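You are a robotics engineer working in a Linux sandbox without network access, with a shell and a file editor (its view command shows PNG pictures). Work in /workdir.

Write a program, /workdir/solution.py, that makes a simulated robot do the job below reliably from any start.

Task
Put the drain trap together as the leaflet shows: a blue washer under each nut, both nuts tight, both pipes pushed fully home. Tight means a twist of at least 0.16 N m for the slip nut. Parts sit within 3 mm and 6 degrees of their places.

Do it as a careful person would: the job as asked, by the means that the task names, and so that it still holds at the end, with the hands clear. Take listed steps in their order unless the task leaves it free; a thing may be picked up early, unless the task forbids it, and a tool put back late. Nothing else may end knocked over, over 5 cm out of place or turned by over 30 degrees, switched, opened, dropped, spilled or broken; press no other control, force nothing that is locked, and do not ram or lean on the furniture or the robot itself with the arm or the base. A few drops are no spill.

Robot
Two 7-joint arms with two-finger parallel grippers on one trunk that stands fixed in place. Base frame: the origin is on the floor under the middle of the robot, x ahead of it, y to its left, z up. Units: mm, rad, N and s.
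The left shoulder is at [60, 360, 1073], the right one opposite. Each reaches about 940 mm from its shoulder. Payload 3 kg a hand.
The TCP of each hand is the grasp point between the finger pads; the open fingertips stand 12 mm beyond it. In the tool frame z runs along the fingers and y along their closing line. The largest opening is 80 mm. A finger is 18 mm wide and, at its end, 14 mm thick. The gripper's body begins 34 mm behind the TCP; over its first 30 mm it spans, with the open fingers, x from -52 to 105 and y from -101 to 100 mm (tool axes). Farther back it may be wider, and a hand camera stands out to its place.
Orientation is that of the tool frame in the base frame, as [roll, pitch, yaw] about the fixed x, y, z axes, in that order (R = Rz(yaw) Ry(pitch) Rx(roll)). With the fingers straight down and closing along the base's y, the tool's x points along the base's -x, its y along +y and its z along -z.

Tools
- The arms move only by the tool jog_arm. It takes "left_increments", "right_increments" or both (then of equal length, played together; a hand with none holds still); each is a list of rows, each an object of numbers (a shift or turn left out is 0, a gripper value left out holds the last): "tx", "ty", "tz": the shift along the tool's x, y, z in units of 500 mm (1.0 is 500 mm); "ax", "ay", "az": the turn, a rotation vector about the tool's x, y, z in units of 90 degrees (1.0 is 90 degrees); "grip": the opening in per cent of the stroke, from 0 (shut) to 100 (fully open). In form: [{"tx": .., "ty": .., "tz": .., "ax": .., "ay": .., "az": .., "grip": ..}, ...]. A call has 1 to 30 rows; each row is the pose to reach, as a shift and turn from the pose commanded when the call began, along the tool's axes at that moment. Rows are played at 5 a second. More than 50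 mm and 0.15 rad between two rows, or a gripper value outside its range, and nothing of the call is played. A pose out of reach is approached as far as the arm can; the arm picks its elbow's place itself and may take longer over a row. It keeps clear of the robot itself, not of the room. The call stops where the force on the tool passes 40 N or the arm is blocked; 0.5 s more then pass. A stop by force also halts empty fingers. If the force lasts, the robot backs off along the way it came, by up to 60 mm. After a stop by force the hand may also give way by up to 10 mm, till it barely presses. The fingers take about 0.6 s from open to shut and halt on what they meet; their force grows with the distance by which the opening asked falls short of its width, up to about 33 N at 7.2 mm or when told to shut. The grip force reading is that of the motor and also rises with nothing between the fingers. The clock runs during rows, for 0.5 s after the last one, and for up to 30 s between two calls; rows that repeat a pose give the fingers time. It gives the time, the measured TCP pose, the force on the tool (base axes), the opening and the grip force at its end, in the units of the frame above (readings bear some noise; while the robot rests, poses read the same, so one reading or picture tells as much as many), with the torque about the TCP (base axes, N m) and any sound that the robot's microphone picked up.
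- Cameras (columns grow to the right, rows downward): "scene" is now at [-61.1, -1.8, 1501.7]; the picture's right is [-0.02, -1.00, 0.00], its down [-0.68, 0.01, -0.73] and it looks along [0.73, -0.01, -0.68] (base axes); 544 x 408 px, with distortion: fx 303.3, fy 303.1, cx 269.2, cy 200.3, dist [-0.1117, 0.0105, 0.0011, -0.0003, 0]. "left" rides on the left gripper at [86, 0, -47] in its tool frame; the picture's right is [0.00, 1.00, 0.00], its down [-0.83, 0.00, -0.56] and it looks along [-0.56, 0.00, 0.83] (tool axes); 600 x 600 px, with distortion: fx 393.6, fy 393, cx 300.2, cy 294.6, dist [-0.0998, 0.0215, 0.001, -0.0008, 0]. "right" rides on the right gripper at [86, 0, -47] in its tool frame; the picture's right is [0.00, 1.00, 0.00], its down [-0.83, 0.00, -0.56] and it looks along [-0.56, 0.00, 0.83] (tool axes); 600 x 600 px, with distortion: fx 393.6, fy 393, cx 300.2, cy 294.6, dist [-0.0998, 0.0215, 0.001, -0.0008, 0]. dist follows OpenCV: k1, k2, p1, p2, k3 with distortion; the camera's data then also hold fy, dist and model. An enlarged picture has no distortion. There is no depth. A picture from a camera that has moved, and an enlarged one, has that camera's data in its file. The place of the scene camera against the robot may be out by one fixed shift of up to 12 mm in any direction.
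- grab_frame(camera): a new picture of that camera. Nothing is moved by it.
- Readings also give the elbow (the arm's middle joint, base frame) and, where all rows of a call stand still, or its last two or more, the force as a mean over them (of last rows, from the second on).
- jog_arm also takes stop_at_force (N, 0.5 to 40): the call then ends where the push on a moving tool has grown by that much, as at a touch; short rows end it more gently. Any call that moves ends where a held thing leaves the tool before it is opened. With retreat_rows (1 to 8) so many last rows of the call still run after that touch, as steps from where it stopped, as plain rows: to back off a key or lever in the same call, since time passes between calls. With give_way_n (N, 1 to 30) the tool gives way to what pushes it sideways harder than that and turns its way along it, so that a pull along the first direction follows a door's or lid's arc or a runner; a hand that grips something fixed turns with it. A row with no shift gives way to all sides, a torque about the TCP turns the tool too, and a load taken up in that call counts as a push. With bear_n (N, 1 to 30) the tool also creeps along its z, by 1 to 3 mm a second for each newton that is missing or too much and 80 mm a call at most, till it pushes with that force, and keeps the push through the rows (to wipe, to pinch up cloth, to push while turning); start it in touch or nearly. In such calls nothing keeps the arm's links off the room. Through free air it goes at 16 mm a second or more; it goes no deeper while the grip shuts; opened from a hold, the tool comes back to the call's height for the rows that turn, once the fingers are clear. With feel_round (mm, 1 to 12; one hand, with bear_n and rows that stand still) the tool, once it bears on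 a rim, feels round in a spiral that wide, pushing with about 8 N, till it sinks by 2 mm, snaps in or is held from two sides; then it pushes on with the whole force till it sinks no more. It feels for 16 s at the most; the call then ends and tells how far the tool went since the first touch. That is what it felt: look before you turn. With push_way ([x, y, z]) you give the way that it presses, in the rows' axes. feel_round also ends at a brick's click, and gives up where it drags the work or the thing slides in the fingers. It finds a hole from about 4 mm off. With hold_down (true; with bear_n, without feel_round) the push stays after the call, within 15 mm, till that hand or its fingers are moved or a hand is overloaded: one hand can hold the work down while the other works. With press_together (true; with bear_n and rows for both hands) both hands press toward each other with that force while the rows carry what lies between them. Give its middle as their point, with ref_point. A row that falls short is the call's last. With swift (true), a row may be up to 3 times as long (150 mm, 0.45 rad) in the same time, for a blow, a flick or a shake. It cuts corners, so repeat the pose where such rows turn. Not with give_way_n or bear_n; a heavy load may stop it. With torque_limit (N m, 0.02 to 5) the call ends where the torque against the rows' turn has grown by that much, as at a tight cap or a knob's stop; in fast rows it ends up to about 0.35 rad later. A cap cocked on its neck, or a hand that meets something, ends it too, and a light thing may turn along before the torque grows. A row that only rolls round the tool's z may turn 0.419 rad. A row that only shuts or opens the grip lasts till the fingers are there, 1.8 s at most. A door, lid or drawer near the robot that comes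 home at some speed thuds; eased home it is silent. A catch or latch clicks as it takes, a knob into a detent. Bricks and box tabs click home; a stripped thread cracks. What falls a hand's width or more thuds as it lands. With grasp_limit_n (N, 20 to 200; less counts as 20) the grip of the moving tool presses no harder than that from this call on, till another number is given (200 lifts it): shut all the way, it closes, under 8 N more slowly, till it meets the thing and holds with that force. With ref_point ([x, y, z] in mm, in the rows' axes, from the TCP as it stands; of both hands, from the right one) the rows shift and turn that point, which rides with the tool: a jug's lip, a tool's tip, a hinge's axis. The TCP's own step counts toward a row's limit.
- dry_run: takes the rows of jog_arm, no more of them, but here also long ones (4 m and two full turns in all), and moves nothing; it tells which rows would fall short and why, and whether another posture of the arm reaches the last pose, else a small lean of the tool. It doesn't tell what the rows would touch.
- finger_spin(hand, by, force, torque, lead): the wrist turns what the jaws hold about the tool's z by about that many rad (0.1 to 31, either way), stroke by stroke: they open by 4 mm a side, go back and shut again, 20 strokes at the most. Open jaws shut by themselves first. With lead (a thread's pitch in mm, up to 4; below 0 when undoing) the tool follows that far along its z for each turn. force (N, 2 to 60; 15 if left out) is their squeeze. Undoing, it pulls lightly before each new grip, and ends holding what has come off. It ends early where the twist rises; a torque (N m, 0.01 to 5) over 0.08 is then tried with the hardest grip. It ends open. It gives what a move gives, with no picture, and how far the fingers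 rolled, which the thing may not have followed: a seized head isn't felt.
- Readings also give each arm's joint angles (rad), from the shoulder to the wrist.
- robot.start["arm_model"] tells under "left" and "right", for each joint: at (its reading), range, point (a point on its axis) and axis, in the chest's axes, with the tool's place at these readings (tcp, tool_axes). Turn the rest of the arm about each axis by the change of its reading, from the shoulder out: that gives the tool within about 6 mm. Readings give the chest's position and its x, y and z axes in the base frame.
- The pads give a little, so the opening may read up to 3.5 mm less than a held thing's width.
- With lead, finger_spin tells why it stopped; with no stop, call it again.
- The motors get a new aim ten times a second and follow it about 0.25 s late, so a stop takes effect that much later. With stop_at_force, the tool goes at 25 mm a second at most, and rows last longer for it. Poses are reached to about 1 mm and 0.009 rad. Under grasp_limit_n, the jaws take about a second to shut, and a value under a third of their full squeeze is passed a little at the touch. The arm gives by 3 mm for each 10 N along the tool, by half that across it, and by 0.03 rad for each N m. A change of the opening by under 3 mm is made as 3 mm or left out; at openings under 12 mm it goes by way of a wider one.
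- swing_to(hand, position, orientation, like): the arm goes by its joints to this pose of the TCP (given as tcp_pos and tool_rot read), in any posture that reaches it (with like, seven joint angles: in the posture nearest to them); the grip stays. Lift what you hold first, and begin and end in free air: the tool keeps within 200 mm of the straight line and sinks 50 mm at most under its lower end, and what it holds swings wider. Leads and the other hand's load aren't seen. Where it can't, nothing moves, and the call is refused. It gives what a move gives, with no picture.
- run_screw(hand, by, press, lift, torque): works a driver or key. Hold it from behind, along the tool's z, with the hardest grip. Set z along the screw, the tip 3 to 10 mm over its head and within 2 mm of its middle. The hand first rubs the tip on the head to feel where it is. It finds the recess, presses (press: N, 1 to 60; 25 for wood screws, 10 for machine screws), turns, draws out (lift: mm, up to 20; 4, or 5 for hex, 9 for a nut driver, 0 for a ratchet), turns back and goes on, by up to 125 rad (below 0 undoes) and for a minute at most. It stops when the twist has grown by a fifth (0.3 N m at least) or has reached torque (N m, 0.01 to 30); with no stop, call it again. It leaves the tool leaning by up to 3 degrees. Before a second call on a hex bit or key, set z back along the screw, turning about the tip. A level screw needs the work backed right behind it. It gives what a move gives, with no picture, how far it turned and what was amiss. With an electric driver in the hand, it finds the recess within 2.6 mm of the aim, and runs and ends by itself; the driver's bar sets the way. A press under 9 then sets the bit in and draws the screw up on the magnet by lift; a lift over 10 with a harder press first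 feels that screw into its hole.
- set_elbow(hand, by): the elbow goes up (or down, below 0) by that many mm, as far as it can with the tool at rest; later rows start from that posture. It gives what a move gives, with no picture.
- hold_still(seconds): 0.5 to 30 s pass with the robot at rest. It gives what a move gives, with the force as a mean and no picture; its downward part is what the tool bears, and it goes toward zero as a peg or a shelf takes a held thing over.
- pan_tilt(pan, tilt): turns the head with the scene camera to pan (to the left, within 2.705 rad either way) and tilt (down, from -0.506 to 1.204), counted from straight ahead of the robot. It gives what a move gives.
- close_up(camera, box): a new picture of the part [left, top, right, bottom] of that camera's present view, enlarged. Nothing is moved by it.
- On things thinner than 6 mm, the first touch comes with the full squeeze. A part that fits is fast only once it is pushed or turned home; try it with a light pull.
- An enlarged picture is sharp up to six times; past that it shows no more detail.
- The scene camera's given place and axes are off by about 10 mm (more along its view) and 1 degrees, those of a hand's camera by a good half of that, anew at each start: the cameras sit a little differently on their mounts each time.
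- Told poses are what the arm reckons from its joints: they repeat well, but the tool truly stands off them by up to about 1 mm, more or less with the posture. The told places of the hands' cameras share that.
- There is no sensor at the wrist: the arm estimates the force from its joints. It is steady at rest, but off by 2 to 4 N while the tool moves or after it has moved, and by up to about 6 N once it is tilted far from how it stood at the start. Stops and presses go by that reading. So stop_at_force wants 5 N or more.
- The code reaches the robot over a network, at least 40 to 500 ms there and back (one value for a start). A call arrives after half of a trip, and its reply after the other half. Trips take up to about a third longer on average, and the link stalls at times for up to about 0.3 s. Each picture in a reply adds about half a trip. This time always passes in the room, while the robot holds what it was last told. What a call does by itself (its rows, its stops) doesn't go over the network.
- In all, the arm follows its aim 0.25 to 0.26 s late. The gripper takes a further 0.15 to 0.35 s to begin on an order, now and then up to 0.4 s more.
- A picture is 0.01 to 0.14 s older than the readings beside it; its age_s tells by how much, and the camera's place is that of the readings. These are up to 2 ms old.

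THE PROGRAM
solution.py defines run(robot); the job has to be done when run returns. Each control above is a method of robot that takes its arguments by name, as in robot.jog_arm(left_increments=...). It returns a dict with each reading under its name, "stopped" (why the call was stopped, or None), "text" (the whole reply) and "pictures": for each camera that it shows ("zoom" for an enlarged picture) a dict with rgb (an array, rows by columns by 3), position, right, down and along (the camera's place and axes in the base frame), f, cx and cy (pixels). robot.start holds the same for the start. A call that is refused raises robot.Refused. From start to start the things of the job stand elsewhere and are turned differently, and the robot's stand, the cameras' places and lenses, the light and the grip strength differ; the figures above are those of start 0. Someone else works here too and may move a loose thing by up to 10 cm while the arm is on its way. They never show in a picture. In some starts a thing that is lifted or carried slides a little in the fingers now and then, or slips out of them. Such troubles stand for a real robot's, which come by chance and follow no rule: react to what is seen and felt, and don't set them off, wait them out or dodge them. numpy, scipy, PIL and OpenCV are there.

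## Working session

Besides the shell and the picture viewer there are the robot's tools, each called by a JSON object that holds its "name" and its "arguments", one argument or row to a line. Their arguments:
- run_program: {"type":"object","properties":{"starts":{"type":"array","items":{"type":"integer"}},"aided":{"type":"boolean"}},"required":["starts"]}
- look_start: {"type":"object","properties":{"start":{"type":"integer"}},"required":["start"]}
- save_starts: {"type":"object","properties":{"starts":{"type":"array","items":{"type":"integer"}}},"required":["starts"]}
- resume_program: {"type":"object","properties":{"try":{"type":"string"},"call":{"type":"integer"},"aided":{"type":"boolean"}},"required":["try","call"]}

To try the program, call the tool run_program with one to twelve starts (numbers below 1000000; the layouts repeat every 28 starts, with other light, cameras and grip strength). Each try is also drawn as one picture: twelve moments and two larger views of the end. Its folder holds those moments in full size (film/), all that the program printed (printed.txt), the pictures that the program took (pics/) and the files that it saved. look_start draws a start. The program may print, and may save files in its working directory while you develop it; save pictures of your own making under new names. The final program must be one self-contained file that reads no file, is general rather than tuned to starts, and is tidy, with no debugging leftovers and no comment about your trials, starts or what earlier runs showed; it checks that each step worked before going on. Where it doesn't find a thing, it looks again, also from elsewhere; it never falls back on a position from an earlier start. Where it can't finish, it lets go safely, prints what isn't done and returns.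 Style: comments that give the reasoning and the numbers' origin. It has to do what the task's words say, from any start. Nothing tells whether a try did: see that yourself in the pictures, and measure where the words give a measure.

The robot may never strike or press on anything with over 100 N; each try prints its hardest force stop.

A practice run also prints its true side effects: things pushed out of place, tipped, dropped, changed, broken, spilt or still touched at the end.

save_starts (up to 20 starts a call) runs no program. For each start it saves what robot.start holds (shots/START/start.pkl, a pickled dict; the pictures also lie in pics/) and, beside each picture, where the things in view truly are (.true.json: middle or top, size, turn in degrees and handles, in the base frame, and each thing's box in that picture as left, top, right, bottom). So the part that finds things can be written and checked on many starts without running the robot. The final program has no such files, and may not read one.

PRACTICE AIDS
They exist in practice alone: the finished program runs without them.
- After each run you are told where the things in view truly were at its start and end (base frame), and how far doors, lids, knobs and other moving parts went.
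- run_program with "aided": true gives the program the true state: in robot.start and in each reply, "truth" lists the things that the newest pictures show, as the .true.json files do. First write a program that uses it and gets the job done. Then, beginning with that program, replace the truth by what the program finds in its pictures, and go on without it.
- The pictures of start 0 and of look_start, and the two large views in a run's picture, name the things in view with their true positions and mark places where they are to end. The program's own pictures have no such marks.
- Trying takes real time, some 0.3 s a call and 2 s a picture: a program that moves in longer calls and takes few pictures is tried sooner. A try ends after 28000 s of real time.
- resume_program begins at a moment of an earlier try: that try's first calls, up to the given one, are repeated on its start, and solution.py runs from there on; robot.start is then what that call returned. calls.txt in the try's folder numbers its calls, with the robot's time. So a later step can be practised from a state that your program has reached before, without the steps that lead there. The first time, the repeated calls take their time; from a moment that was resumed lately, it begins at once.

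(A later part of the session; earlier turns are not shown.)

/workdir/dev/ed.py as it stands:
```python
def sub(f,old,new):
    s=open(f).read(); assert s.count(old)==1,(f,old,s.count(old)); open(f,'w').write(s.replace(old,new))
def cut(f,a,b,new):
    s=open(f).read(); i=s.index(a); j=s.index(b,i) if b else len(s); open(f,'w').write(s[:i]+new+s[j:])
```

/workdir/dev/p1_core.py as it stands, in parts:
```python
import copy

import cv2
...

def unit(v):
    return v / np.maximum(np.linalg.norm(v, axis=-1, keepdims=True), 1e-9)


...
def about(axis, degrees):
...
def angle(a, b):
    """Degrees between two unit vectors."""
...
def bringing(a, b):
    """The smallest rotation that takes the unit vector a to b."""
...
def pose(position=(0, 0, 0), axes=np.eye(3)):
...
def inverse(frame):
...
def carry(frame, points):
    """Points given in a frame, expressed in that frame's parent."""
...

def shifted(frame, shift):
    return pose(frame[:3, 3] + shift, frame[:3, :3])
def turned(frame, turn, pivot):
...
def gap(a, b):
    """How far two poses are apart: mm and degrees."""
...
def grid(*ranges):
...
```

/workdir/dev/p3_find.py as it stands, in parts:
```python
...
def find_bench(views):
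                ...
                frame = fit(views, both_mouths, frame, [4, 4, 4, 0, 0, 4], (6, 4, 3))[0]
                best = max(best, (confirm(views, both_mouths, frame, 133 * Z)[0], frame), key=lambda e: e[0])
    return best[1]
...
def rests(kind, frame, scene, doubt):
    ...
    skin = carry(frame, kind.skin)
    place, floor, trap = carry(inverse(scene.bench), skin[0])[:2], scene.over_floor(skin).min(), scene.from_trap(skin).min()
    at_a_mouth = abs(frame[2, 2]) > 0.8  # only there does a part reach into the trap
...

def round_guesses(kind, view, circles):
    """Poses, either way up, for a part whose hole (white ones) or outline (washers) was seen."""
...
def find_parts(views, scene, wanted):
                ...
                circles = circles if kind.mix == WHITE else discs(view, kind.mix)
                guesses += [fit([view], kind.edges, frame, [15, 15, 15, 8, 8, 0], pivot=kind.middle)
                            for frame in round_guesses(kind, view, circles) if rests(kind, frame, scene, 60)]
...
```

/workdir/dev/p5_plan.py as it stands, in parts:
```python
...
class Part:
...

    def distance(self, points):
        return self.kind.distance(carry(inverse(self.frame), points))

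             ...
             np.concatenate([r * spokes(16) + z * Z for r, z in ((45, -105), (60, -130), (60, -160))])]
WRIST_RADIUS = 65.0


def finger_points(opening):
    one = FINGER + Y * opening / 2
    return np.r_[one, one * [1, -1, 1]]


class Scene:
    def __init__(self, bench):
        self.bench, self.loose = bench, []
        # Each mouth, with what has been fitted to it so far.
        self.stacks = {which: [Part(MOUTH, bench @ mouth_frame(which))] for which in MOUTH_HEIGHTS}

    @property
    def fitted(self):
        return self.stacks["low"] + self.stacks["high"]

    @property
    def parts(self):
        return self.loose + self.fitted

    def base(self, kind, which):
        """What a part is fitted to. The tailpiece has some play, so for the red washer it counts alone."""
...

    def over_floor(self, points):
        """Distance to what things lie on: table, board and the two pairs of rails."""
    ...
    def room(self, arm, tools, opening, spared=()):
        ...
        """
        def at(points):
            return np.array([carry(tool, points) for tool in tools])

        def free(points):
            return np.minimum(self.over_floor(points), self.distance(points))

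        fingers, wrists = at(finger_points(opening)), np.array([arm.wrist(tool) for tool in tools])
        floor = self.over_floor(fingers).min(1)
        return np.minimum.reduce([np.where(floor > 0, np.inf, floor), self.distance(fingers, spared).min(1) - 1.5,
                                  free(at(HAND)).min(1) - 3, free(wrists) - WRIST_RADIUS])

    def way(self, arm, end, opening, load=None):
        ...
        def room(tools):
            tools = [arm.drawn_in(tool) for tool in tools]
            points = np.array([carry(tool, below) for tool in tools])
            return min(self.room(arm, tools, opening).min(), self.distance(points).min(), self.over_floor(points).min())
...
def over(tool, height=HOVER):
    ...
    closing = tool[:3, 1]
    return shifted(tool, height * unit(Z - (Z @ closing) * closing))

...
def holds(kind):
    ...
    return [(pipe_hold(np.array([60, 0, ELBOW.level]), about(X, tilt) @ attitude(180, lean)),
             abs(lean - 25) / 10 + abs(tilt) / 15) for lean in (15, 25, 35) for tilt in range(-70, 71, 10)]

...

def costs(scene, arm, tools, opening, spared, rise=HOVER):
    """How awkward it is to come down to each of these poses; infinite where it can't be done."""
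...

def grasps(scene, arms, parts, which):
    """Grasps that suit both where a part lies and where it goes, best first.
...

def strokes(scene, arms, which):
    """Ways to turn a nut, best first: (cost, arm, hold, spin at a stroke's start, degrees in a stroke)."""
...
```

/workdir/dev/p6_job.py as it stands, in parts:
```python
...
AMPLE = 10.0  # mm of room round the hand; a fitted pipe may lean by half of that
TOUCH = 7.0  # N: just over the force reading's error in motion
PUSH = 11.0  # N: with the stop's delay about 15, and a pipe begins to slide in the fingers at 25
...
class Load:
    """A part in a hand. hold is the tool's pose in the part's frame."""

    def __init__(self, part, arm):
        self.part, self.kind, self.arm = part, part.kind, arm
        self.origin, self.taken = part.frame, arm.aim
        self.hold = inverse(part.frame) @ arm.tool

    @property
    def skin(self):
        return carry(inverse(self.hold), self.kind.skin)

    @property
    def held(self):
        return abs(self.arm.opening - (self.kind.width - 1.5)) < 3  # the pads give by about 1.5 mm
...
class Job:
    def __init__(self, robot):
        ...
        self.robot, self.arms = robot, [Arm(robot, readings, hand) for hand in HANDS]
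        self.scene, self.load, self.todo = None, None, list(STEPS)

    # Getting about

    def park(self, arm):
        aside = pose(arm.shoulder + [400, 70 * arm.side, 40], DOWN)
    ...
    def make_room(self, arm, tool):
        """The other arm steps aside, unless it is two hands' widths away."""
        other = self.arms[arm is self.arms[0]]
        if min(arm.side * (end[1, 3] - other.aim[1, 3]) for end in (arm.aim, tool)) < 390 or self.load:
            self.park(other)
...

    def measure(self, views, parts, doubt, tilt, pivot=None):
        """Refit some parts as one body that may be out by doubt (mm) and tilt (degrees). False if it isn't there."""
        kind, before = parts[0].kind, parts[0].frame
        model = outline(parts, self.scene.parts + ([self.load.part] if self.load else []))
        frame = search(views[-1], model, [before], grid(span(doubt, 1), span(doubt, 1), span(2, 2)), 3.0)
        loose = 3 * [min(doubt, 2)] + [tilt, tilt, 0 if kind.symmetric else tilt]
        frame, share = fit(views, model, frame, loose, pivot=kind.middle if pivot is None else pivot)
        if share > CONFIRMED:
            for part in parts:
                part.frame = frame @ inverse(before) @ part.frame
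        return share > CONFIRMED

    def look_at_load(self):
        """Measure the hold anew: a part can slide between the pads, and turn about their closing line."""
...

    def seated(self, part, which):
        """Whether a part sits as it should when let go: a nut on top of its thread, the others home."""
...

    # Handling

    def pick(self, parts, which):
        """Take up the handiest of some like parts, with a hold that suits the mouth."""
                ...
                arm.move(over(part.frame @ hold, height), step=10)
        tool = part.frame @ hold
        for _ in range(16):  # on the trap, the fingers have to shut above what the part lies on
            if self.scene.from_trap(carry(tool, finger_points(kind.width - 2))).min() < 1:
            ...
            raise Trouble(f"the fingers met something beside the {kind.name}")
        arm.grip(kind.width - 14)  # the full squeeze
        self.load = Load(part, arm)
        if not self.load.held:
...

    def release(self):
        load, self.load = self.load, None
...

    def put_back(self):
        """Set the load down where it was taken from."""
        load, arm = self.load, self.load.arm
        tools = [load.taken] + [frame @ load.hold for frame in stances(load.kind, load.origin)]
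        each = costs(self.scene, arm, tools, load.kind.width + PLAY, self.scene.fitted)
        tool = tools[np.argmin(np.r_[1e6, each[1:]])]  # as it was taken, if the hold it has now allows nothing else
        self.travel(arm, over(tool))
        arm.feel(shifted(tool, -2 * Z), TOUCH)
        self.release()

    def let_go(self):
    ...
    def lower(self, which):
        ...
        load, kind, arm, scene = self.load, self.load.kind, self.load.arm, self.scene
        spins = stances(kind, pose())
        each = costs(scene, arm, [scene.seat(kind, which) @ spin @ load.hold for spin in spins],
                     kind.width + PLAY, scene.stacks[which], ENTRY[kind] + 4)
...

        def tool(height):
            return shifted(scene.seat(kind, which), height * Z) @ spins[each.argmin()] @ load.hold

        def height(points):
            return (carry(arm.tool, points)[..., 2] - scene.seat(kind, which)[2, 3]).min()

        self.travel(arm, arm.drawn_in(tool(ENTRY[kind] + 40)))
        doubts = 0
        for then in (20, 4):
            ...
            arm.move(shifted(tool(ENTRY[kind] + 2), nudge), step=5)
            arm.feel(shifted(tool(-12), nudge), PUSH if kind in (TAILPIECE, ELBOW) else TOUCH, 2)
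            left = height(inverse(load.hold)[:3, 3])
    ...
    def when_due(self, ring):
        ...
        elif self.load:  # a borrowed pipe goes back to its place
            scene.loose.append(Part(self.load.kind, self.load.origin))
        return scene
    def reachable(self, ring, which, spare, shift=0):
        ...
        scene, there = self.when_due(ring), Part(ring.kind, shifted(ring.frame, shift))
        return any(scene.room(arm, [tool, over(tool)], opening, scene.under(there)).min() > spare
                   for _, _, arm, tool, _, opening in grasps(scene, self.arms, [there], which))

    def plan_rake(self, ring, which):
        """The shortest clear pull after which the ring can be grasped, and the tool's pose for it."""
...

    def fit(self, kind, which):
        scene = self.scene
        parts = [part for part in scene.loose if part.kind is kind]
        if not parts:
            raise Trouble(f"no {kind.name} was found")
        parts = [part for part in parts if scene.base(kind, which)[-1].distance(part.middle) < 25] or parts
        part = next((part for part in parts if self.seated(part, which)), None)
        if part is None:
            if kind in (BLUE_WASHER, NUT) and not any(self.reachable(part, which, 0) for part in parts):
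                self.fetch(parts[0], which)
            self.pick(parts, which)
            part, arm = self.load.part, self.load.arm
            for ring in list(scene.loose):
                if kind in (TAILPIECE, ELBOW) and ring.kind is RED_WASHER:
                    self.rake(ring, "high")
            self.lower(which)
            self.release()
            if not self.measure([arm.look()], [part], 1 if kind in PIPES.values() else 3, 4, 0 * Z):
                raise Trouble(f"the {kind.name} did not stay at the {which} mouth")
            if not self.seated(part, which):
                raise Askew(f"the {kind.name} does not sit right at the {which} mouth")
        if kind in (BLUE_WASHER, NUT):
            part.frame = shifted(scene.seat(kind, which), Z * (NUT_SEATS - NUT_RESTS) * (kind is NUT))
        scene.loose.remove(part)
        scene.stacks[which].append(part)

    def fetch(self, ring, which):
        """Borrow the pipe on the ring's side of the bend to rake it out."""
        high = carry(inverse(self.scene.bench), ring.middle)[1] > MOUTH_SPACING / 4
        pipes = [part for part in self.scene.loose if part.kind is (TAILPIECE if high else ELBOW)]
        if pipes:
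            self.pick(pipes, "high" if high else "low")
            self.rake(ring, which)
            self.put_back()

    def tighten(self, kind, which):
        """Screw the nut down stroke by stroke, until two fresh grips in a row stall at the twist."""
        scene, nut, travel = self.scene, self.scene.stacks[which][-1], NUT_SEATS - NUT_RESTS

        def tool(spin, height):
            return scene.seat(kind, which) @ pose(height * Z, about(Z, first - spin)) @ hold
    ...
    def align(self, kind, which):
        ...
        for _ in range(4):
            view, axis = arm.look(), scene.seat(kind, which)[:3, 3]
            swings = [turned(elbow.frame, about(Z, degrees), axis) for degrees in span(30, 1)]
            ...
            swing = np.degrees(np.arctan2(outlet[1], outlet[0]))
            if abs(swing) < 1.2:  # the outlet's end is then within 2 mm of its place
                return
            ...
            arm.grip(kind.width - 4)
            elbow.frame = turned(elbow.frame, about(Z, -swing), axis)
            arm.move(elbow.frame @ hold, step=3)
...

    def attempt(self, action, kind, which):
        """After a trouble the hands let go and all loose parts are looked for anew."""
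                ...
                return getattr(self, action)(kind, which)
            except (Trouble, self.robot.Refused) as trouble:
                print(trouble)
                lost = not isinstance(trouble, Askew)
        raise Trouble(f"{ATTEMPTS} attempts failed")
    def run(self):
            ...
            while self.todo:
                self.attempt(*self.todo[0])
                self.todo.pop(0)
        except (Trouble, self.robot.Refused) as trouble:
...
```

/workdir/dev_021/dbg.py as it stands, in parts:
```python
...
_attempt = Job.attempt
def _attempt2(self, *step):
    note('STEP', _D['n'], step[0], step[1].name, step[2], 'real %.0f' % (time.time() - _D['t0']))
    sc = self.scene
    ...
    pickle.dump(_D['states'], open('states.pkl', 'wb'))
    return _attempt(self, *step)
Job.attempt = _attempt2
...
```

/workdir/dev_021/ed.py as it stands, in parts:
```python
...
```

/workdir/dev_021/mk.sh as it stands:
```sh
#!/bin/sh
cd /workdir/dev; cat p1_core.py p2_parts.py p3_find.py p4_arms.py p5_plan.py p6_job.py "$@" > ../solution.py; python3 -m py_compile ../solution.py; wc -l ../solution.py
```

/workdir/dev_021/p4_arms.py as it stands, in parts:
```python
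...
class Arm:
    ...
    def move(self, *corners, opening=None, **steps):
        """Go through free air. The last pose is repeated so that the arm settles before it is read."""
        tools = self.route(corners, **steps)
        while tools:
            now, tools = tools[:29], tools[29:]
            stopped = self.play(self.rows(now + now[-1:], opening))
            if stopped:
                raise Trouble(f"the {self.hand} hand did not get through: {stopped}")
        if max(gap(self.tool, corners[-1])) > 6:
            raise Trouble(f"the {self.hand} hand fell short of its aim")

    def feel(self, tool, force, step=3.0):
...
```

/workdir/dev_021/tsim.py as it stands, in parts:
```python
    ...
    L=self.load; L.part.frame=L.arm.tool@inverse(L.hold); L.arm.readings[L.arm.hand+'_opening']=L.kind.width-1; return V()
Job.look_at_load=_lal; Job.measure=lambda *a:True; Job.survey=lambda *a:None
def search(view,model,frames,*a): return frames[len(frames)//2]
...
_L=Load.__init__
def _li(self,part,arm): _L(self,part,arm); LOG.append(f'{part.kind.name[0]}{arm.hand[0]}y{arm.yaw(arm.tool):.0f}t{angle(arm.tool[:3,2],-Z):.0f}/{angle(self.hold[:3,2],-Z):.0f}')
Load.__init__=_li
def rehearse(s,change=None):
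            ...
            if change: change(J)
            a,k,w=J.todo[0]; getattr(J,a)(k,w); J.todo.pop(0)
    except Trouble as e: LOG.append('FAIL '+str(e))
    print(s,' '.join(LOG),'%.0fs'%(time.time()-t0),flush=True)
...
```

```bash
cd /workdir/dev; cat > /tmp/e.py <<'EOF'
exec(open('ed.py').read())
cut('p3_find.py','''    place, floor, trap = carry(inverse(scene.bench), skin[0])''','def round_guesses','''    place = carry(inverse(scene.bench), skin[0])[:2]
    floor, trap = scene.over_floor(skin).min(), scene.from_trap(skin).min()
    on_the_floor = abs(floor) < doubt and trap > -doubt
    on_the_trap = floor > -doubt and trap < doubt and abs(frame[2, 2]) > 0.7
    return (on_the_floor or on_the_trap) and (place > SEARCH_LOW).all() and (place < SEARCH_HIGH).all()


''')
# ---- planner
cut('p5_plan.py','WRIST_RADIUS = 65.0','class Scene:','''WRIST_RADIUS = 65.0


def finger_points(opening):
    one = FINGER + Y * opening / 2
    return np.r_[one, one * [1, -1, 1]]


def from_hand(points, width):
    """Distance to a hand whose fingers open and shut on a part of that width, in its tool frame."""
    p = np.concatenate([points[..., :1], abs(points[..., 1:2]), points[..., 2:]], -1)
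    return np.minimum.reduce([box_distance(p, (-11, width / 2, -34), (11, width / 2 + 35, 12)),
                              box_distance(p, (-31, -100, -105), (31, 100, -34)),
                              box_distance(p, (-52, -15, -72), (105, 15, -34)),
                              cylinder_distance(p, WRIST_RADIUS, -270, -105)])


def carry_each(frames, points):
    frames = np.asarray(frames)
    return points @ frames[:, :3, :3].transpose(0, 2, 1) + frames[:, None, :3, 3]


''')
cut('p5_plan.py','''        def at(points):
            return np.array''','        def free(points):','')
sub('p5_plan.py','fingers, wrists = at(finger_points(opening)),','fingers, wrists = carry_each(tools, finger_points(opening)),')
sub('p5_plan.py','free(at(HAND))','free(carry_each(tools, HAND))')
sub('p5_plan.py','points = np.array([carry(tool, below) for tool in tools])','points = carry_each(tools, below)')
s=open('p5_plan.py').read(); i=s.index('def carry_each('); j=s.index('class Scene')
sub('p1_core.py','def shifted(',s[i:j]+'def shifted('); open('p5_plan.py','w').write(s[:i]+s[j:])
sub('p5_plan.py','height * unit(Z - (Z @ closing) * closing)','height * (Z - (Z @ closing) * closing)')
sub('p5_plan.py','for tilt in range(-70, 71, 10)]','for tilt in range(-40, 41, 10)]')
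sub('p5_plan.py','''def costs(scene,''','''@functools.cache
def any_holds(kind):
    """Ways to hold a part from all sides, for one that has fallen over."""
    if kind in PIPES.values():
        stations = ([pose(z * Z) for z in (15, 35, 55, 85)] if kind is TAILPIECE else
                    [pose(z * Z) for z in (15, 35, 55)]
                    + [pose(ELBOW.outlet - back * X, about(Y, 90)) for back in (15, 35, 55)])
        found = [frame @ pipe_hold(0 * Z, attitude(0, side * lean)) for station in stations for frame in spun(station)
                 for lean in (60, 75, 90, 105, 120) for side in (1, -1)]
    else:
        found = [frame @ ring_hold(lean, 1, (0, kind.height - SPIGOT * (kind is RED_WASHER and side[2, 2] < 0)))
                 for side in (pose(), kind.swap) for frame in spun(side) for lean in range(-90, 91, 10)]
    body = np.r_[HAND, finger_points(kind.width + PLAY)]
    return np.array(found)[kind.distance(carry_each(found, body)).min(1) > 2]


def apart(kind, hold, others):
    """For each of the other holds, whether a second hand can take it while the first one has its hold."""
    body = np.r_[HAND, finger_points(kind.width), finger_points(kind.width + 2 * PLAY)]
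    others = inverse(hold) @ np.reshape(others, (-1, 4, 4))
    facing = others[:, 2, 2] < 0.1  # so that each hand backs away from the other
    facing[facing] = np.minimum(*(from_hand(carry_each(frames, body), kind.width).min(1)
                                  for frames in (others[facing], np.linalg.inv(others[facing])))) > 6
    return facing


def costs(scene,''')
cut('p5_plan.py','def grasps(','def strokes(','''def goals(scene, arm, kind, which, hold, rise=40):
    """The spins with which a part so held can be set on its seat, best first, each after its cost."""
    spins, seat = stances(kind, pose()), scene.seat(kind, which)
    each = costs(scene, arm, [seat @ spin @ hold for spin in spins], kind.width + PLAY, scene.stacks[which],
                 ENTRY[kind] + rise)
    return [(each[i], spins[i]) for i in np.argsort(each) if each[i] < np.inf]


def approaches(scene, arm, part, tools):
    """Those of some tool poses in which a part can be grasped, as (cost, the tool, opening)."""
    for opening, extra in ((part.kind.width + 2 * PLAY, 0), (part.kind.width + PLAY, 1)):
        each = costs(scene, arm, tools, opening, [part] + scene.under(part))
        yield from ((each[i] + extra, tools[i], opening) for i in np.flatnonzero(each < np.inf))


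Grasp = collections.namedtuple("Grasp", "cost part arm tool opening goal")


def grasps(scene, arms, parts, which):
    """Grasps that suit both where a part lies and where it goes, best first."""
    kind, found = parts[0].kind, []
    for hold, cost in sorted(holds(kind), key=lambda entry: entry[1]):
        if found and cost > found[0].cost + 1:
            break
        for arm in arms:
            for there, spin in goals(scene, arm, kind, which, hold)[:1]:
                for part in parts:
                    tools = [frame @ hold for frame in stances(kind, part.frame)]
                    found += [Grasp(cost + there + here, part, arm, tool, opening, scene.seat(kind, which) @ spin @ hold)
                              for here, tool, opening in approaches(scene, arm, part, tools)]
        found.sort(key=lambda grasp: grasp.cost)
    return found


def fitting_holds(scene, arm, kind, which):
    """The holds with which an arm can fit a part, best first, each after its cost."""
    found = [(cost + there, hold) for hold, cost in holds(kind) for there, _ in goals(scene, arm, kind, which, hold)[:1]]
    return [(cost, spin @ hold) for cost, hold in sorted(found, key=lambda entry: entry[0])
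            for spin in stances(kind, pose())]


def any_grasps(scene, arms, parts, which):
    """Grasps that merely get a part off the table; best are those after which one hand-over will do."""
    found = []
    for arm, other in (arms, arms[::-1]):
        onward = [hold for _, hold in fitting_holds(scene, other, parts[0].kind, which)[:360]]
        for part in parts:
            for cost, tool, opening in approaches(scene, arm, part, part.frame @ any_holds(part.kind)):
                cost += (angle(tool[:3, 2], -Z) / 25) ** 2 + (10 * tool[2, 1]) ** 2
                cost += 4 * (not apart(part.kind, inverse(part.frame) @ tool, onward).any())
                found.append(Grasp(cost, part, arm, tool, opening, None))
    return sorted(found, key=lambda grasp: grasp.cost)


def next_holds(scene, giver, held, taker, kind, which):
    """Holds by which the other hand can take a part over, each with whether it can then fit the part.

    If it can't, it has to leave the first hand a hold with which that one can.
    """
    fitting = np.array([hold for _, hold in fitting_holds(scene, taker, kind, which)])
    yield from ((hold, True) for hold in fitting[apart(kind, held, fitting)][:12])
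    back = [hold for _, hold in fitting_holds(scene, giver, kind, which)[:108 if kind.symmetric else 9]]
    free = any_holds(kind)[apart(kind, held, any_holds(kind))]
    choice = np.array([apart(kind, hold, back).mean() for hold in free])
    yield from ((free[i], False) for i in np.argsort(free[:, :3, 2] @ held[:3, 2] - 3 * choice)[:12] if choice[i])


def meetings(scene, giver, held, taker, hold):
    """Poses of a part, over the middle of the board's near half, in which both hands can hold it; best first."""
    place, found = carry(scene.bench, [-155, 0, 240]), []
    facing = bringing(unit(held[:3, 2] - hold[:3, 2]), taker.side * Y)  # each hand stays on its own side
    for degrees in range(0, 360, 20):
        axes = about(Y, degrees) @ facing
        frame = pose(place - axes @ (held[:3, 3] + hold[:3, 3]) / 2, axes)
        tools = {giver: frame @ held, taker: frame @ hold}
        if all(tool[2, 2] < 0.2 and arm.reaches(tool) and scene.room(arm, [tool], STROKE)[0] > 15
               for arm, tool in tools.items()):
            found.append((sum((arm.roll(tool) / 90) ** 2 + tool[2, 2] for arm, tool in tools.items()), frame))
    return [frame for _, frame in sorted(found, key=lambda entry: entry[0])]


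''')
sub('p1_core.py','import copy\n','import collections\nimport copy\nimport functools\n')
# ---- arms
sub('p4_arms.py','''        tools = self.route(corners, **steps)
        while tools:
            now, tools = tools[:29], tools[29:]
            stopped = self.play(self.rows(now + now[-1:], opening))
            if stopped:
                raise Trouble(f"the {self.hand} hand did not get through: {stopped}")
        if max(gap(self.tool, corners[-1])) > 6:
            raise Trouble(f"the {self.hand} hand fell short of its aim")
''','''        for way in (corners, corners[-1:]):
            tools = self.route(way, **steps)
            while tools:
                now, tools = tools[:29], tools[29:]
                stopped = self.play(self.rows(now + now[-1:], opening))
                if stopped:
                    raise Trouble(f"the {self.hand} hand did not get through: {stopped}")
            if max(gap(self.tool, corners[-1])) < 6:
                return
        raise Trouble(f"the {self.hand} hand fell short of its aim")
''')
# ---- job
cut('p6_job.py','    def seated(self','    # Handling','''    def look_at_elbow(self, arm, elbow):
        """Let go in its mouth, the elbow tips toward its outlet by up to 4 degrees, and it turns freely."""
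        view, seat, rim = arm.look(), self.scene.seat(ELBOW, "low"), SOCKET * Z
        frames = [seat @ turned(pose(), about(Z, self.swing(elbow) + more) @ about(Y, tip), rim)
                  for more in span(30, 1) for tip in (1, 3.5)]
        elbow.frame = search(view, outline([elbow], self.scene.parts), frames, grid(*3 * [span(1.5, 1.5)]), 3.0)
        return self.measure([view], [elbow], 1, 3)

    def swing(self, elbow):
        """By how many degrees the outlet points aside."""
        outlet = (inverse(self.scene.seat(ELBOW, "low")) @ elbow.frame)[:3, 0]
        return np.degrees(np.arctan2(outlet[1], outlet[0]))

    def seated(self, part, which):
        """Whether a part sits as it should when let go: a nut on top of its thread, the others home."""
        off, pipe = inverse(self.scene.seat(part.kind, which)) @ part.frame, part.kind in PIPES.values()
        aside = np.hypot(*carry(off, SOCKET * Z * pipe)[:2])
        above = off[2, 3] - (NUT_SEATS - NUT_RESTS) * (part.kind is NUT)
        # The pipes lean by up to 4 degrees in their mouths. A washer that hangs on its rim leans by nearly 4.
        return angle(off[:3, 2], Z) < (7 if pipe else 2.5) and aside < 3 and -5 < above < 2.5

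''')
cut('p6_job.py','    def pick(self, parts, which):','        tool = part.frame @ hold\n','''    def take(self, parts, which):
        """Get the handiest of some like parts into a hand, with a hold that suits the mouth."""
        kind = parts[0].kind
        for part in parts:
            level(part)
        for plan in (grasps, any_grasps):
            for grasp in plan(self.scene, self.arms, parts, which)[:40]:
                onward = [] if grasp.goal is None else [shifted(grasp.goal, (ENTRY[kind] + 20) * Z), grasp.goal]
                if self.can_reach(grasp.arm, over(grasp.tool), grasp.tool, over(grasp.tool), *onward):
                    self.pick(grasp.part, grasp.arm, grasp.tool, grasp.opening)
                    if onward or any(self.hand_over(which) for _ in range(3)):
                        return
                    raise Trouble(f"the {kind.name} could not be brought into a fitting hold")
        raise Trouble(f"no grasp reaches the {kind.name}")

    def pick(self, part, arm, tool, opening):
        kind, hold = part.kind, inverse(part.frame) @ tool
        self.travel(arm, over(tool), opening)
        for height in (20, None):
            view = arm.look()
            share = self.measure([view], [part], 6, 4)
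            if height and part.frame[2, 2] < 0.7:
                self.check_ends(view, part, share)
            if not share:
                raise Trouble(f"the {kind.name} is no longer where it was seen")
            level(part)
            if height:
                arm.move(over(part.frame @ hold, height), step=10)
''')
sub('p6_job.py','''    def look_at_load(self):''','''    def check_ends(self, view, part, share):
        """From afar, a part that has fallen over can be taken the wrong way round."""
        frame, part.frame = part.frame, part.frame @ part.kind.swap
        if self.measure([view], [part], 6, 4) > share + 0.02:
            raise Askew(f"the {part.kind.name} lies the other way round")
        part.frame = frame

    def look_at_load(self):''')
sub('p6_job.py','''tilt (degrees). False if it isn't there."""''','''tilt (degrees).

        Returns the share of its outline that is seen, or 0 if it isn't there.
        """''')
sub('p6_job.py','''        if share > CONFIRMED:
            for part in parts:
                part.frame = frame @ inverse(before) @ part.frame
        return share > CONFIRMED''','''        if share < CONFIRMED:
            return 0
        for part in parts:
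            part.frame = frame @ inverse(before) @ part.frame
        return share''')
sub('p6_job.py','pivot=kind.middle if pivot is None else pivot)','pivot=kind.middle)')
sub('p6_job.py','doubt, tilt, pivot=None):','doubt, tilt):')
sub('p6_job.py','''    def release(self):''','''    def hand_over(self, which):
        """Pass the load to the other hand. True if that one can then fit it."""
        load, kind, giver = self.load, self.load.kind, self.load.arm
        taker, opening, behind = self.other(giver), kind.width + 2 * PLAY, pose(-130 * Z)
        self.park(taker)
        plans = ((frame, hold, fitting) for hold, fitting in next_holds(self.scene, giver, load.hold, taker, kind, which)
                 for frame in meetings(self.scene, giver, load.hold, taker, hold)[:6])
        for frame, hold, fitting in plans:
            if giver.can_follow(frame @ load.hold) and taker.can_follow(frame @ hold @ behind, frame @ hold):
                break
        else:
            raise Trouble(f"the other hand can't take the {kind.name} over")
        self.travel(giver, frame @ load.hold)
        try:
            taker.move(*self.scene.way(taker, frame @ hold @ behind, STROKE), opening=opening)
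            self.look_at_load()
            if not apart(kind, load.hold, hold, 2)[0]:
                raise Trouble(f"the {kind.name} has slid too far to be handed over")
            taker.move(load.part.frame @ hold @ pose(-40 * Z), step=18)
            if taker.feel(load.part.frame @ hold, PUSH, 5):
                raise Trouble(f"the second hand met something beside the {kind.name}")
            taker.grip(kind.width - SQUEEZE)
            taken = Load(load.part, taker, self.scene.free_place())
            if not taken.held:
                raise Trouble(f"the second hand did not close on the {kind.name}")
            self.load = taken
        finally:
            spare = self.other(self.load.arm)
            spare.grip(opening)
            spare.move(spare.aim @ behind, step=18)
        self.look_at_load()
        return fitting

    def release(self):''')
sub('p5_plan.py','def apart(kind, hold, others):','def apart(kind, hold, others, room=6):')
sub('p5_plan.py','np.linalg.inv(others[facing])))) > 6','np.linalg.inv(others[facing])))) > room')
sub('p6_job.py','''        arm.grip(kind.width - 14)  # the full squeeze
        self.load = Load(part, arm)''','''        arm.grip(kind.width - SQUEEZE)
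        self.load = Load(part, arm, part.frame)''')
sub('p6_job.py','TOUCH = 7.0','SQUEEZE = 14.0  # mm by which the fingers are told to close past a part: their full force\nTOUCH = 7.0')
sub('p6_job.py','''    """A part in a hand. hold is the tool's pose in the part's frame."""

    def __init__(self, part, arm):
        self.part, self.kind, self.arm = part, part.kind, arm
        self.origin, self.taken = part.frame, arm.aim
''','''    """A part in a hand. hold is the tool's pose in the part's frame, home where the part can be put down."""

    def __init__(self, part, arm, home):
        self.part, self.kind, self.arm, self.home = part, part.kind, arm, home
''')
sub('p6_job.py','self.load.origin','self.load.home')
cut('p6_job.py','    def put_back(self):','        self.travel(arm, over(tool))\n','''    def put_back(self):
        """Set the load down at its home or, if the hold doesn't allow that, on a free place as it comes."""
        load, arm, scene = self.load, self.load.arm, self.scene
        tools = [frame @ load.hold for frame in stances(load.kind, load.home)]
        each = costs(scene, arm, tools, load.kind.width + PLAY, scene.fitted)
        tool = tools[each.argmin()]
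        if each.min() == np.inf:
            lowest = np.r_[load.skin, FINGER][:, 2].max()
            tool = pose(scene.free_place()[:3, 3] + (lowest + 1) * Z, DOWN)
''')
sub('p5_plan.py','''    def over_floor(self''','''    def free_place(self):
        """A place in the middle of the board's near half, where both hands reach."""
        places = carry(self.bench, grid([-150, -125], span(50, 10), [0]))
        return pose(places[self.distance(places + 10 * Z).argmax()])

    def over_floor(self''')
sub('p6_job.py','''        other = self.arms[arm is self.arms[0]]
''','''        other = self.other(arm)
''')
sub('p6_job.py','''    def park(self, arm):''','''    def other(self, arm):
        return self.arms[arm is self.arms[0]]

    def park(self, arm):''')
cut('p6_job.py','''        spins = stances(kind, pose())
        each = costs''','        def height(points):','''
        def tool(height):
            return shifted(scene.seat(kind, which), height * Z) @ spin @ load.hold

''')
sub('p6_job.py','''        self.travel(arm, arm.drawn_in(tool(ENTRY[kind] + 40)))
''','''        for _, spin in goals(scene, arm, kind, which, load.hold, 4):
            if self.can_reach(arm, arm.drawn_in(tool(ENTRY[kind] + 40)), tool(0)):
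                break
        else:
            raise Trouble(f"the {kind.name} can't be fitted the way it is held")
        self.travel(arm, arm.drawn_in(tool(ENTRY[kind] + 40)))
''')
sub('p6_job.py','tool(-12), nudge), PUSH if kind in (TAILPIECE, ELBOW) else','tool(-18), nudge), PUSH if kind in PIPES.values() else')
cut('p6_job.py','''        return any(scene.room(arm, [tool, over(tool)]''','    def plan_rake','''        plan = grasps if ring.frame[2, 2] > 0.7 else any_grasps
        return any(scene.room(grasp.arm, [grasp.tool, over(grasp.tool)], grasp.opening, scene.under(there)).min() > spare
                   for grasp in plan(scene, self.arms, [there], which))

''')
cut('p6_job.py','    def fit(self, kind, which):','    def tighten(','''    def fit(self, kind, which):
        scene = self.scene
        parts = [part for part in scene.loose if part.kind is kind]
        if not parts:
            raise Trouble(f"no {kind.name} was found")
        parts = [part for part in parts if scene.base(kind, which)[-1].distance(part.middle) < 25] or parts
        part = next((part for part in parts if self.seated(part, which)), None)
        if part is None:
            if kind not in PIPES.values() and not any(self.reachable(part, which, 0) for part in parts):
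                self.fetch(parts[0], which)
            self.take(parts, which)
            for ring in list(scene.loose):
                if kind in PIPES.values() and ring.kind is RED_WASHER:
                    self.rake(ring, "high")
            part = self.insert(which)
        if kind in (BLUE_WASHER, NUT):
            part.frame = shifted(scene.seat(kind, which), Z * (NUT_SEATS - NUT_RESTS) * (kind is NUT))
        scene.loose.remove(part)
        scene.stacks[which].append(part)

    def insert(self, which):
        part, kind, arm = self.load.part, self.load.kind, self.load.arm
        self.lower(which)
        self.release()
        if not (self.look_at_elbow(arm, part) if kind is ELBOW else self.measure([arm.look()], [part], 3, 4)):
            raise Trouble(f"the {kind.name} did not stay at the {which} mouth")
        if not self.seated(part, which):
            raise Askew(f"the {kind.name} does not sit right at the {which} mouth")
        return part

    def fetch(self, ring, which):
        """Borrow the pipe on the ring's side of the bend to rake it out."""
        scene = self.scene
        side = "high" if carry(inverse(scene.bench), ring.middle)[1] > MOUTH_SPACING / 4 else "low"
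        step = ("fit", PIPES[side], side)
        fitted = step not in self.todo
        if fitted:  # it has to come out again for that
            self.todo.insert(0, step)
            scene.loose.append(scene.stacks[side].pop())
        pipes = [part for part in scene.loose if part.kind is PIPES[side]]
        if pipes:
            self.take(pipes, side)
            self.rake(ring, which)
            if fitted:
                self.insert(side)
                raise Askew(f"the {ring.kind.name} had to be fetched with the {PIPES[side].name}")
            self.put_back()

''')
cut('p6_job.py','''            view, axis = arm.look(), scene.seat''','            if abs(swing) < 1.2','''            if not self.look_at_elbow(arm, elbow):
                raise Trouble("the elbow is not seen in its mouth")
            swing = self.swing(elbow)
''')
sub('p6_job.py','about(Z, -swing), axis)','about(Z, -swing), scene.seat(kind, which)[:3, 3])')
cut('p6_job.py','    def attempt(self,','            except (Trouble, self.robot.Refused) as trouble:\n                print(trouble)','''    def attempt(self):
        """Do the next step. After a trouble the hands let go and all loose parts are looked for anew."""
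        lost = False
        while self.failures[self.todo[0]] < ATTEMPTS:
            action, kind, which = step = self.todo[0]
            try:
                if lost:
                    self.let_go()
                    self.survey()
                getattr(self, action)(kind, which)
                return self.todo.remove(step)
''')
sub('p6_job.py','''                lost = not isinstance''','''                self.failures[step] += 1
                lost = not isinstance''')
sub('p6_job.py','''                self.attempt(*self.todo[0])
                self.todo.pop(0)''','''                self.attempt()''')
sub('p6_job.py','''None, None, list(STEPS)
''','''None, None, list(STEPS)
        self.failures = collections.Counter()
''')
sub('dbg.py','''def _attempt2(self, *step):
''','''def _attempt2(self):
    step = self.todo[0]
''')
sub('dbg.py','_attempt(self, *step)','_attempt(self)')
sub('tsim.py','def _li(self,part,arm): _L(self,part,arm);','def _li(self,part,arm,home): _L(self,part,arm,home);')
sub('tsim.py','Z*(12+7','Z*(18+7')
sub('tsim.py','Job.measure=lambda *a:True;','Job.measure=Job.look_at_elbow=lambda *a:True;')
sub('tsim.py','a,k,w=J.todo[0]; getattr(J,a)(k,w); J.todo.pop(0)','''a,k,w=st=J.todo[0]
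            try: getattr(J,a)(k,w); J.todo.remove(st)
            except Askew as e:
                LOG.append('ASKEW'); J.failures[st]+=1
                if J.failures[st]>2: raise''')
EOF
python3 /tmp/e.py; ./mk.sh dbg.py; python3 --version; cat > tdrop.py <<'EOF'
exec(open('tsim.py').read().split("if __name__=='__main__':\n    for")[0])
def dropped(s,kind,which,seed,flip=True):
    rng=np.random.default_rng(seed)
    def ch(J):
        sc=J.scene
        if hasattr(J,'done'): return
        J.done=1
        while J.todo[0]!=('fit',kind,which):
            a,k,w=J.todo.pop(0)
            if a=='fit': p=[p for p in sc.loose if p.kind is k][0]; sc.loose.remove(p); p.frame=sc.seat(k,w); sc.stacks[w].append(p)
        del J.todo[1:]
        ps=[p for p in sc.loose if p.kind is kind]; p=ps[0]; sc.loose=[q for q in sc.loose if q.kind is not kind and q.kind is not RED_WASHER]
        while 1:
            yr=(-250,-60) if kind is ELBOW else (40,250) if kind is TAILPIECE else (-220,220)
            at=np.r_[rng.uniform(-170,60),rng.uniform(*yr),0]; yaw=rng.uniform(0,360)
            A=about(Z,yaw)@about(X,rng.choice([90,-90]) if kind in PIPES.values() else rng.choice([180,180,180,90]) if flip else 0)
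            f=pose(carry(sc.bench,at)-A@kind.middle,A); f=shifted(f,Z*(758.1-carry(f,kind.skin)[:,2].min()+(1.4 if kind is ELBOW else .65 if abs(f[2,2])<.5 else 0)))
            sk=carry(f,kind.skin)
            if sc.distance(sk).min()>0 and sc.over_floor(sk).min()>0: break
        p.frame=f; sc.loose.append(p); LOG.append(f'{kind.name[:4]} seed {seed} {at[:2].round()} y{yaw:.0f} t{angle(f[:3,2],Z):.0f}:')
        for a in J.arms: J.park(a)
    rehearse(s,ch)
K={'e':(ELBOW,'low'),'t':(TAILPIECE,'high'),'n':(NUT,'low'),'N':(NUT,'high'),'r':(RED_WASHER,'high'),'b':(BLUE_WASHER,'high')}
for c in sys.argv[1]:
    for seed in eval(sys.argv[2]): dropped([20,3,4,5][seed%4],*K[c],seed,len(sys.argv)<4)
EOF
export OMP_NUM_THREADS=1; python3 tdrop.py en "range(8)" > /tmp/a & python3 tdrop.py tr "range(8)"; wait; cat /tmp/a
```

```text
1841 ../solution.py
Python 3.13.15
20 tail seed 0 [-169.  220.] y12 t90: try97t36/60 1s
3 tail seed 1 [-52. 240.] y52 t90: tly-33t36/60 2s
4 tail seed 2 [-80.  79.] y125 t90: tly-143t31/60 1s
5 tail seed 3 [-133.  194.] y41 t90: tly-46t31/60 1s
20 tail seed 4 [-30. 119.] y289 t90: tly-158t41/50 2s
3 tail seed 5 [-108.  225.] y23 t90: tly-64t31/60 1s
4 tail seed 6 [-46. 112.] y133 t90: FAIL no grasp reaches the tailpiece 2s
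5 tail seed 7 [-26. 228.] y279 t90: FAIL no grasp reaches the tailpiece 2s
20 red  seed 0 [-169.  157.] y12 t90: rly-78t50/40 6s
3 red  seed 1 [-52. 198.] y52 t90: rly-38t0/90 FAIL the other hand can't take the red washer over 6s
4 red  seed 2 [-135.  -30.] y241 t180: rry41t0/180 rly-130t90/0 25s
5 red  seed 3 [-148.  -29.] y172 t180: rly-28t0/180 rry-5t93/30 37s
20 red  seed 4 [-130.  164.] y196 t180: rry46t0/180 rly-135t98/20 54s
3 red  seed 5 [ 15. 135.] y186 t180: rly-64t20/160 rry132t101/20 7s
4 red  seed 6 [57. 58.] y243 t180: FAIL no grasp reaches the tailpiece 3s
5 red  seed 7 [-26. 175.] y279 t90: rly-166t51/40 5s
20 outl seed 0 [ -23. -199.] y15 t90: ory15t0/90 oly4t101/105 ory19t57/25 4s
3 outl seed 1 [ -98. -170.] y298 t90: oly28t0/90 ory6t47/25 3s
4 outl seed 2 [-110. -193.] y293 t90: oly23t0/90 ory191t51/27 4s
5 outl seed 3 [-150. -205.] y288 t90: oly18t0/90 ory6t47/25 4s
20 outl seed 4 [ -60. -168.] y284 t90: ory14t0/90 oly-171t85/90 ory179t50/25 4s
3 outl seed 5 [-158. -177.] y147 t90: oly-33t0/90 ory126t97/60 oly8t90/120 FAR [ 744.83 -117.28 1062.81] FAR [ 736.58 -105.97 1057.41] ory216t69/25 7s
4 outl seed 6 [  26. -248.] y352 t90: ory82t0/90 oly27t98/105 ory22t53/27 2s
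5 outl seed 7 [ 19. -99.] y168 t90: FAIL no grasp reaches the outlet elbow 2s
20 slip seed 0 [-169.  157.] y12 t90: sly-73t51/40 9s
3 slip seed 1 [-52. 198.] y52 t90: sly-38t20/110 FAIL the other hand can't take the slip nut over 10s
4 slip seed 2 [-135.  -30.] y241 t180: sry41t0/180 sly-153t91/5 34s
5 slip seed 3 [-148.  -29.] y172 t180: sly-28t0/180 sry14t93/15 64s
20 slip seed 4 [-130.  164.] y196 t180: sry56t0/180 sly-146t101/30 31s
3 slip seed 5 [ 15. 135.] y186 t180: sly-64t20/160 sry122t97/10 10s
4 slip seed 6 [  26. -216.] y352 t180: ory91t21/18 rake [-71. -71.   0.] ASKEW sry12t0/180 sly-130t86/10 sry107t87/180 sly-37t87/10 FAIL the slip nut could not be brought into a fitting hold 72s
5 slip seed 7 [-101.  164.] y2 t180: sly32t20/160 sry45t98/15 9s<string>:314: RuntimeWarning: Mean of empty slice.
numpy/_core/_methods.py:144: RuntimeWarning: invalid value encountered in scalar divide
  ret = ret.dtype.type(ret / rcount)
```

```bash
cd /workdir/dev; cat > /tmp/e.py <<'EOF'
exec(open('ed.py').read())
cut('p5_plan.py','''    found = []
    for arm, other in (arms, arms[::-1]):''','def next_holds','''    kind, found = parts[0].kind, []
    for arm, other in (arms, arms[::-1]):
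        best = sorted((Grasp(cost + (angle(tool[:3, 2], -Z) / 25) ** 2 + (10 * tool[2, 1]) ** 2, part, arm, tool, opening, None)
                       for part in parts for cost, tool, opening in approaches(scene, arm, part, part.frame @ any_holds(kind))),
                      key=first_item)[:40]
        onward = [hold for _, hold in fitting_holds(scene, other, kind, which)[:360]] if best else []
        found += [grasp if apart(kind, inverse(grasp.part.frame) @ grasp.tool, onward).any()
                  else grasp._replace(cost=grasp.cost + 4) for grasp in best]
    return sorted(found, key=first_item)


''')
import re
for f in ('p3_find.py','p5_plan.py','p6_job.py'):
    s=open(f).read().replace('key=lambda entry: entry[0]','key=first_item').replace('key=lambda e: e[0]','key=first_item').replace('key=lambda grasp: grasp.cost','key=first_item'); open(f,'w').write(s)
sub('p1_core.py','def unit(v):','def first_item(entry):\n    return entry[0]\n\n\ndef unit(v):')
sub('p5_plan.py','apart(kind, hold, back).mean() for','apart(kind, hold, back).sum() / (len(back) or 1) for')
sub('p5_plan.py','for lean in (60, 75, 90, 105, 120) for side','for lean in (50, 70, 90, 110, 130) for side')
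sub('p6_job.py','''            lowest = np.r_[load.skin, FINGER][:, 2].max()
            tool = pose(scene.free_place()[:3, 3] + (lowest + 1) * Z, DOWN)
''','''            tools = [pose(axes=attitude(0, lean)) for lean in (0, 15, -20, -40)]
            tool = min(tools, key=lambda tool: np.ptp(carry(tool, load.skin)[:, 2]))
            lowest = carry(tool, np.r_[load.skin, FINGER, HAND + 5 * Z])[:, 2].min()
            tool = shifted(tool, scene.free_place()[:3, 3] - lowest * Z)
''')
sub('p6_job.py',"if the hold doesn't allow that, on a free place as it comes.","if the hold doesn't allow that, as flat as it can on a free place.")
sub('p6_job.py','Load(part, arm, part.frame)','Load(part, arm, self.scene.free_place() if part.fallen else part.frame)')
sub('p6_job.py','if height and part.frame[2, 2] < 0.7:','if height and part.fallen:')
sub('p6_job.py','plan = grasps if ring.frame[2, 2] > 0.7 else any_grasps','plan = any_grasps if ring.fallen else grasps')
sub('p5_plan.py','''    def distance(self, points):
        return self.kind''','''    @property
    def fallen(self):
        return angle(self.frame[:3, 2], Z) > 40

    def distance(self, points):
        return self.kind''')
sub('tdrop.py','        del J.todo[1:]\n','')
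sub('tdrop.py',"if hasattr(J,'done'): return","if hasattr(J,'done'):\n            if ('fit',kind,which) not in J.todo: raise Trouble('')\n            return")
sub('tsim.py',"LOG.append('FAIL '+str(e))","LOG.append('FAIL '+str(e) if str(e) else '')")
EOF
python3 /tmp/e.py; export OMP_NUM_THREADS=1; python3 tdrop.py e "range(8,48)" > /tmp/a & python3 tdrop.py t "range(6,46)" >/tmp/b; python3 tdrop.py N "range(8,24)" >/tmp/c & python3 tdrop.py r "range(24,40)" >/tmp/d; wait; cat /tmp/[abcd] | grep "FAIL\|HIT\|FAR\|rake"; cat /tmp/[abcd] | awk '{print $NF}' | sort -n | tail -3
```

```text
20 outl seed 8 [  30. -176.] y158 t90: ory-22t10/80 oly-127t86/110 FAR [ 723.65 -216.99  948.53] ory117t101/25  2s
3 outl seed 17 [-121. -177.] y154 t90: oly-26t0/90 FAIL the other hand can't take the outlet elbow over 2s
20 outl seed 28 [ -27. -247.] y54 t90: ory-36t0/90 oly-73t81/110 FAR [ 723.65 -216.99  948.53] ory117t101/25  7s
4 outl seed 38 [  44. -242.] y301 t90: ory31t0/90 FAIL the other hand can't take the outlet elbow over 4s
5 outl seed 39 [ -18. -210.] y83 t90: ory-7t0/90 FAIL the other hand can't take the outlet elbow over 4s
4 outl seed 46 [  38. -235.] y98 t90: ory8t0/90 FAIL the other hand can't take the outlet elbow over 2s
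4 tail seed 6 [-46. 112.] y133 t90: FAIL no grasp reaches the tailpiece 1s
5 tail seed 7 [-26. 228.] y279 t90: FAIL no grasp reaches the tailpiece 1s
20 tail seed 28 [ 49. 152.] y283 t90: FAIL no grasp reaches the tailpiece 1s
20 tail seed 36 [-13. 147.] y193 t90: FAIL no grasp reaches the tailpiece 1s
4 tail seed 38 [-56. 132.] y174 t90: FAIL no grasp reaches the tailpiece 1s
5 tail seed 39 [-55. 153.] y49 t90: FAIL no grasp reaches the tailpiece 1s
5 tail seed 43 [ 47. 165.] y339 t90: FAIL no grasp reaches the tailpiece 1s
3 slip seed 9 [ -5. 183.] y310 t90: sly40t10/80 FAIL the other hand can't take the slip nut over 29s
3 slip seed 13 [ 29. 156.] y292 t90: tly-10t20/20 FAIL no grasp reaches the slip nut 7s
20 slip seed 16 [ -27. -210.] y315 t180: ory90t18/15 rake [-35. -42.   0.] sry5t10/170 sly-38t100/15  27s
4 slip seed 18 [  48. -209.] y266 t180: ory91t21/18 rake [ -68. -102.    0.] sry16t10/170 sly-25t94/0  48s
5 slip seed 19 [-70. -40.] y221 t90: ory91t21/18 rake [-40.   0.   0.] sry131t55/35  24s
5 red  seed 27 [ 44. 127.] y4 t180: FAIL no grasp reaches the tailpiece 7s
44s
47s
48s
```

```bash
cd /workdir/dev; cat > /tmp/e.py <<'EOF'
exec(open('ed.py').read())
cut('p5_plan.py','def fitting_holds(','def meetings(','''def fitting_holds(scene, arm, kind, which):
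    """The best holds with which an arm can fit a part."""
    found = [(cost + there, hold) for hold, cost in holds(kind) for there, _ in goals(scene, arm, kind, which, hold)[:1]]
    return [spin @ hold for _, hold in sorted(found, key=first_item)[:12] for spin in stances(kind, pose())]


def onward_holds(scene, giver, taker, kind, which):
    """Holds for a hand that takes a part over, best first, in two lists.

    With those of the first it can fit the part. Those of the second leave the giver a hold with which that can.
    """
    merit = np.zeros(len(any_holds(kind)))
    for rank, hold in enumerate(fitting_holds(scene, giver, kind, which)[:36]):
        merit += apart(kind, hold, any_holds(kind)) / (rank + 1)
    return (np.reshape(fitting_holds(scene, taker, kind, which), (-1, 4, 4)),
            any_holds(kind)[np.argsort(-merit)[:np.count_nonzero(merit)]])


def any_grasps(scene, arms, parts, which):
    """Grasps that merely get a part off the table, best first: upright, and with few hand-overs to follow."""
    kind, found = parts[0].kind, []
    for arm, other in (arms, arms[::-1]):
        best = [Grasp(cost + (angle(tool[:3, 2], -Z) / 25) ** 2 + (10 * tool[2, 1]) ** 2, part, arm, tool, opening, None)
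                for part in parts for cost, tool, opening in approaches(scene, arm, part, part.frame @ any_holds(kind))]
        onward = onward_holds(scene, arm, other, kind, which) if best else ()
        for grasp in sorted(best, key=first_item)[:40]:
            once, twice = (apart(kind, inverse(grasp.part.frame) @ grasp.tool, holds).any() for holds in onward)
            found.append(grasp._replace(cost=grasp.cost + (0 if once else 4 if twice else 10)))
    return sorted(found, key=first_item)


''')
sub('p6_job.py','''        plans = ((frame, hold, fitting) for hold, fitting in next_holds(self.scene, giver, load.hold, taker, kind, which)
''','''        plans = ((frame, hold, fitting)
                 for holds, fitting in zip(onward_holds(self.scene, giver, taker, kind, which), (True, False))
                 for hold in holds[apart(kind, load.hold, holds)][:24]
''')
EOF
python3 /tmp/e.py; cat > /tmp/t.py <<'EOF'
import sys; sys.argv=['','','[]']
exec(open('tdrop.py').read())
def take(self,parts,which):
    p=parts[0]; sc=self.scene; T=p.frame@any_holds(p.kind); T=T[(T[:,2,2]<-.5)&(abs(T[:,2,1])<.05)]
    print(len(any_holds(p.kind)),len(T),p.middle,[(q.kind.name,q.middle) for q in sc.loose])
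    for t in T:
        a=self.arms[0]; print(t[:3,3],t[:3,2],a.reaches(t),'f%.1f h%.1f fl%.1f'%(sc.distance(carry(t,finger_points(46)),[p]).min(),sc.distance(carry(t,HAND)).min(),sc.over_floor(carry(t,HAND)).min()))
    raise Trouble('')
Job.take=take
dropped(5,*K['t'],7)
EOF
python3 /tmp/t.py
```

```text
0 0 [766.77 293.41 780.  ] [('outlet elbow', array([ 813.  , -127.62,  826.33])), ('tailpiece', array([766.77, 293.41, 780.  ]))]
5 tail seed 7 [-26. 228.] y279 t90:  0s
```

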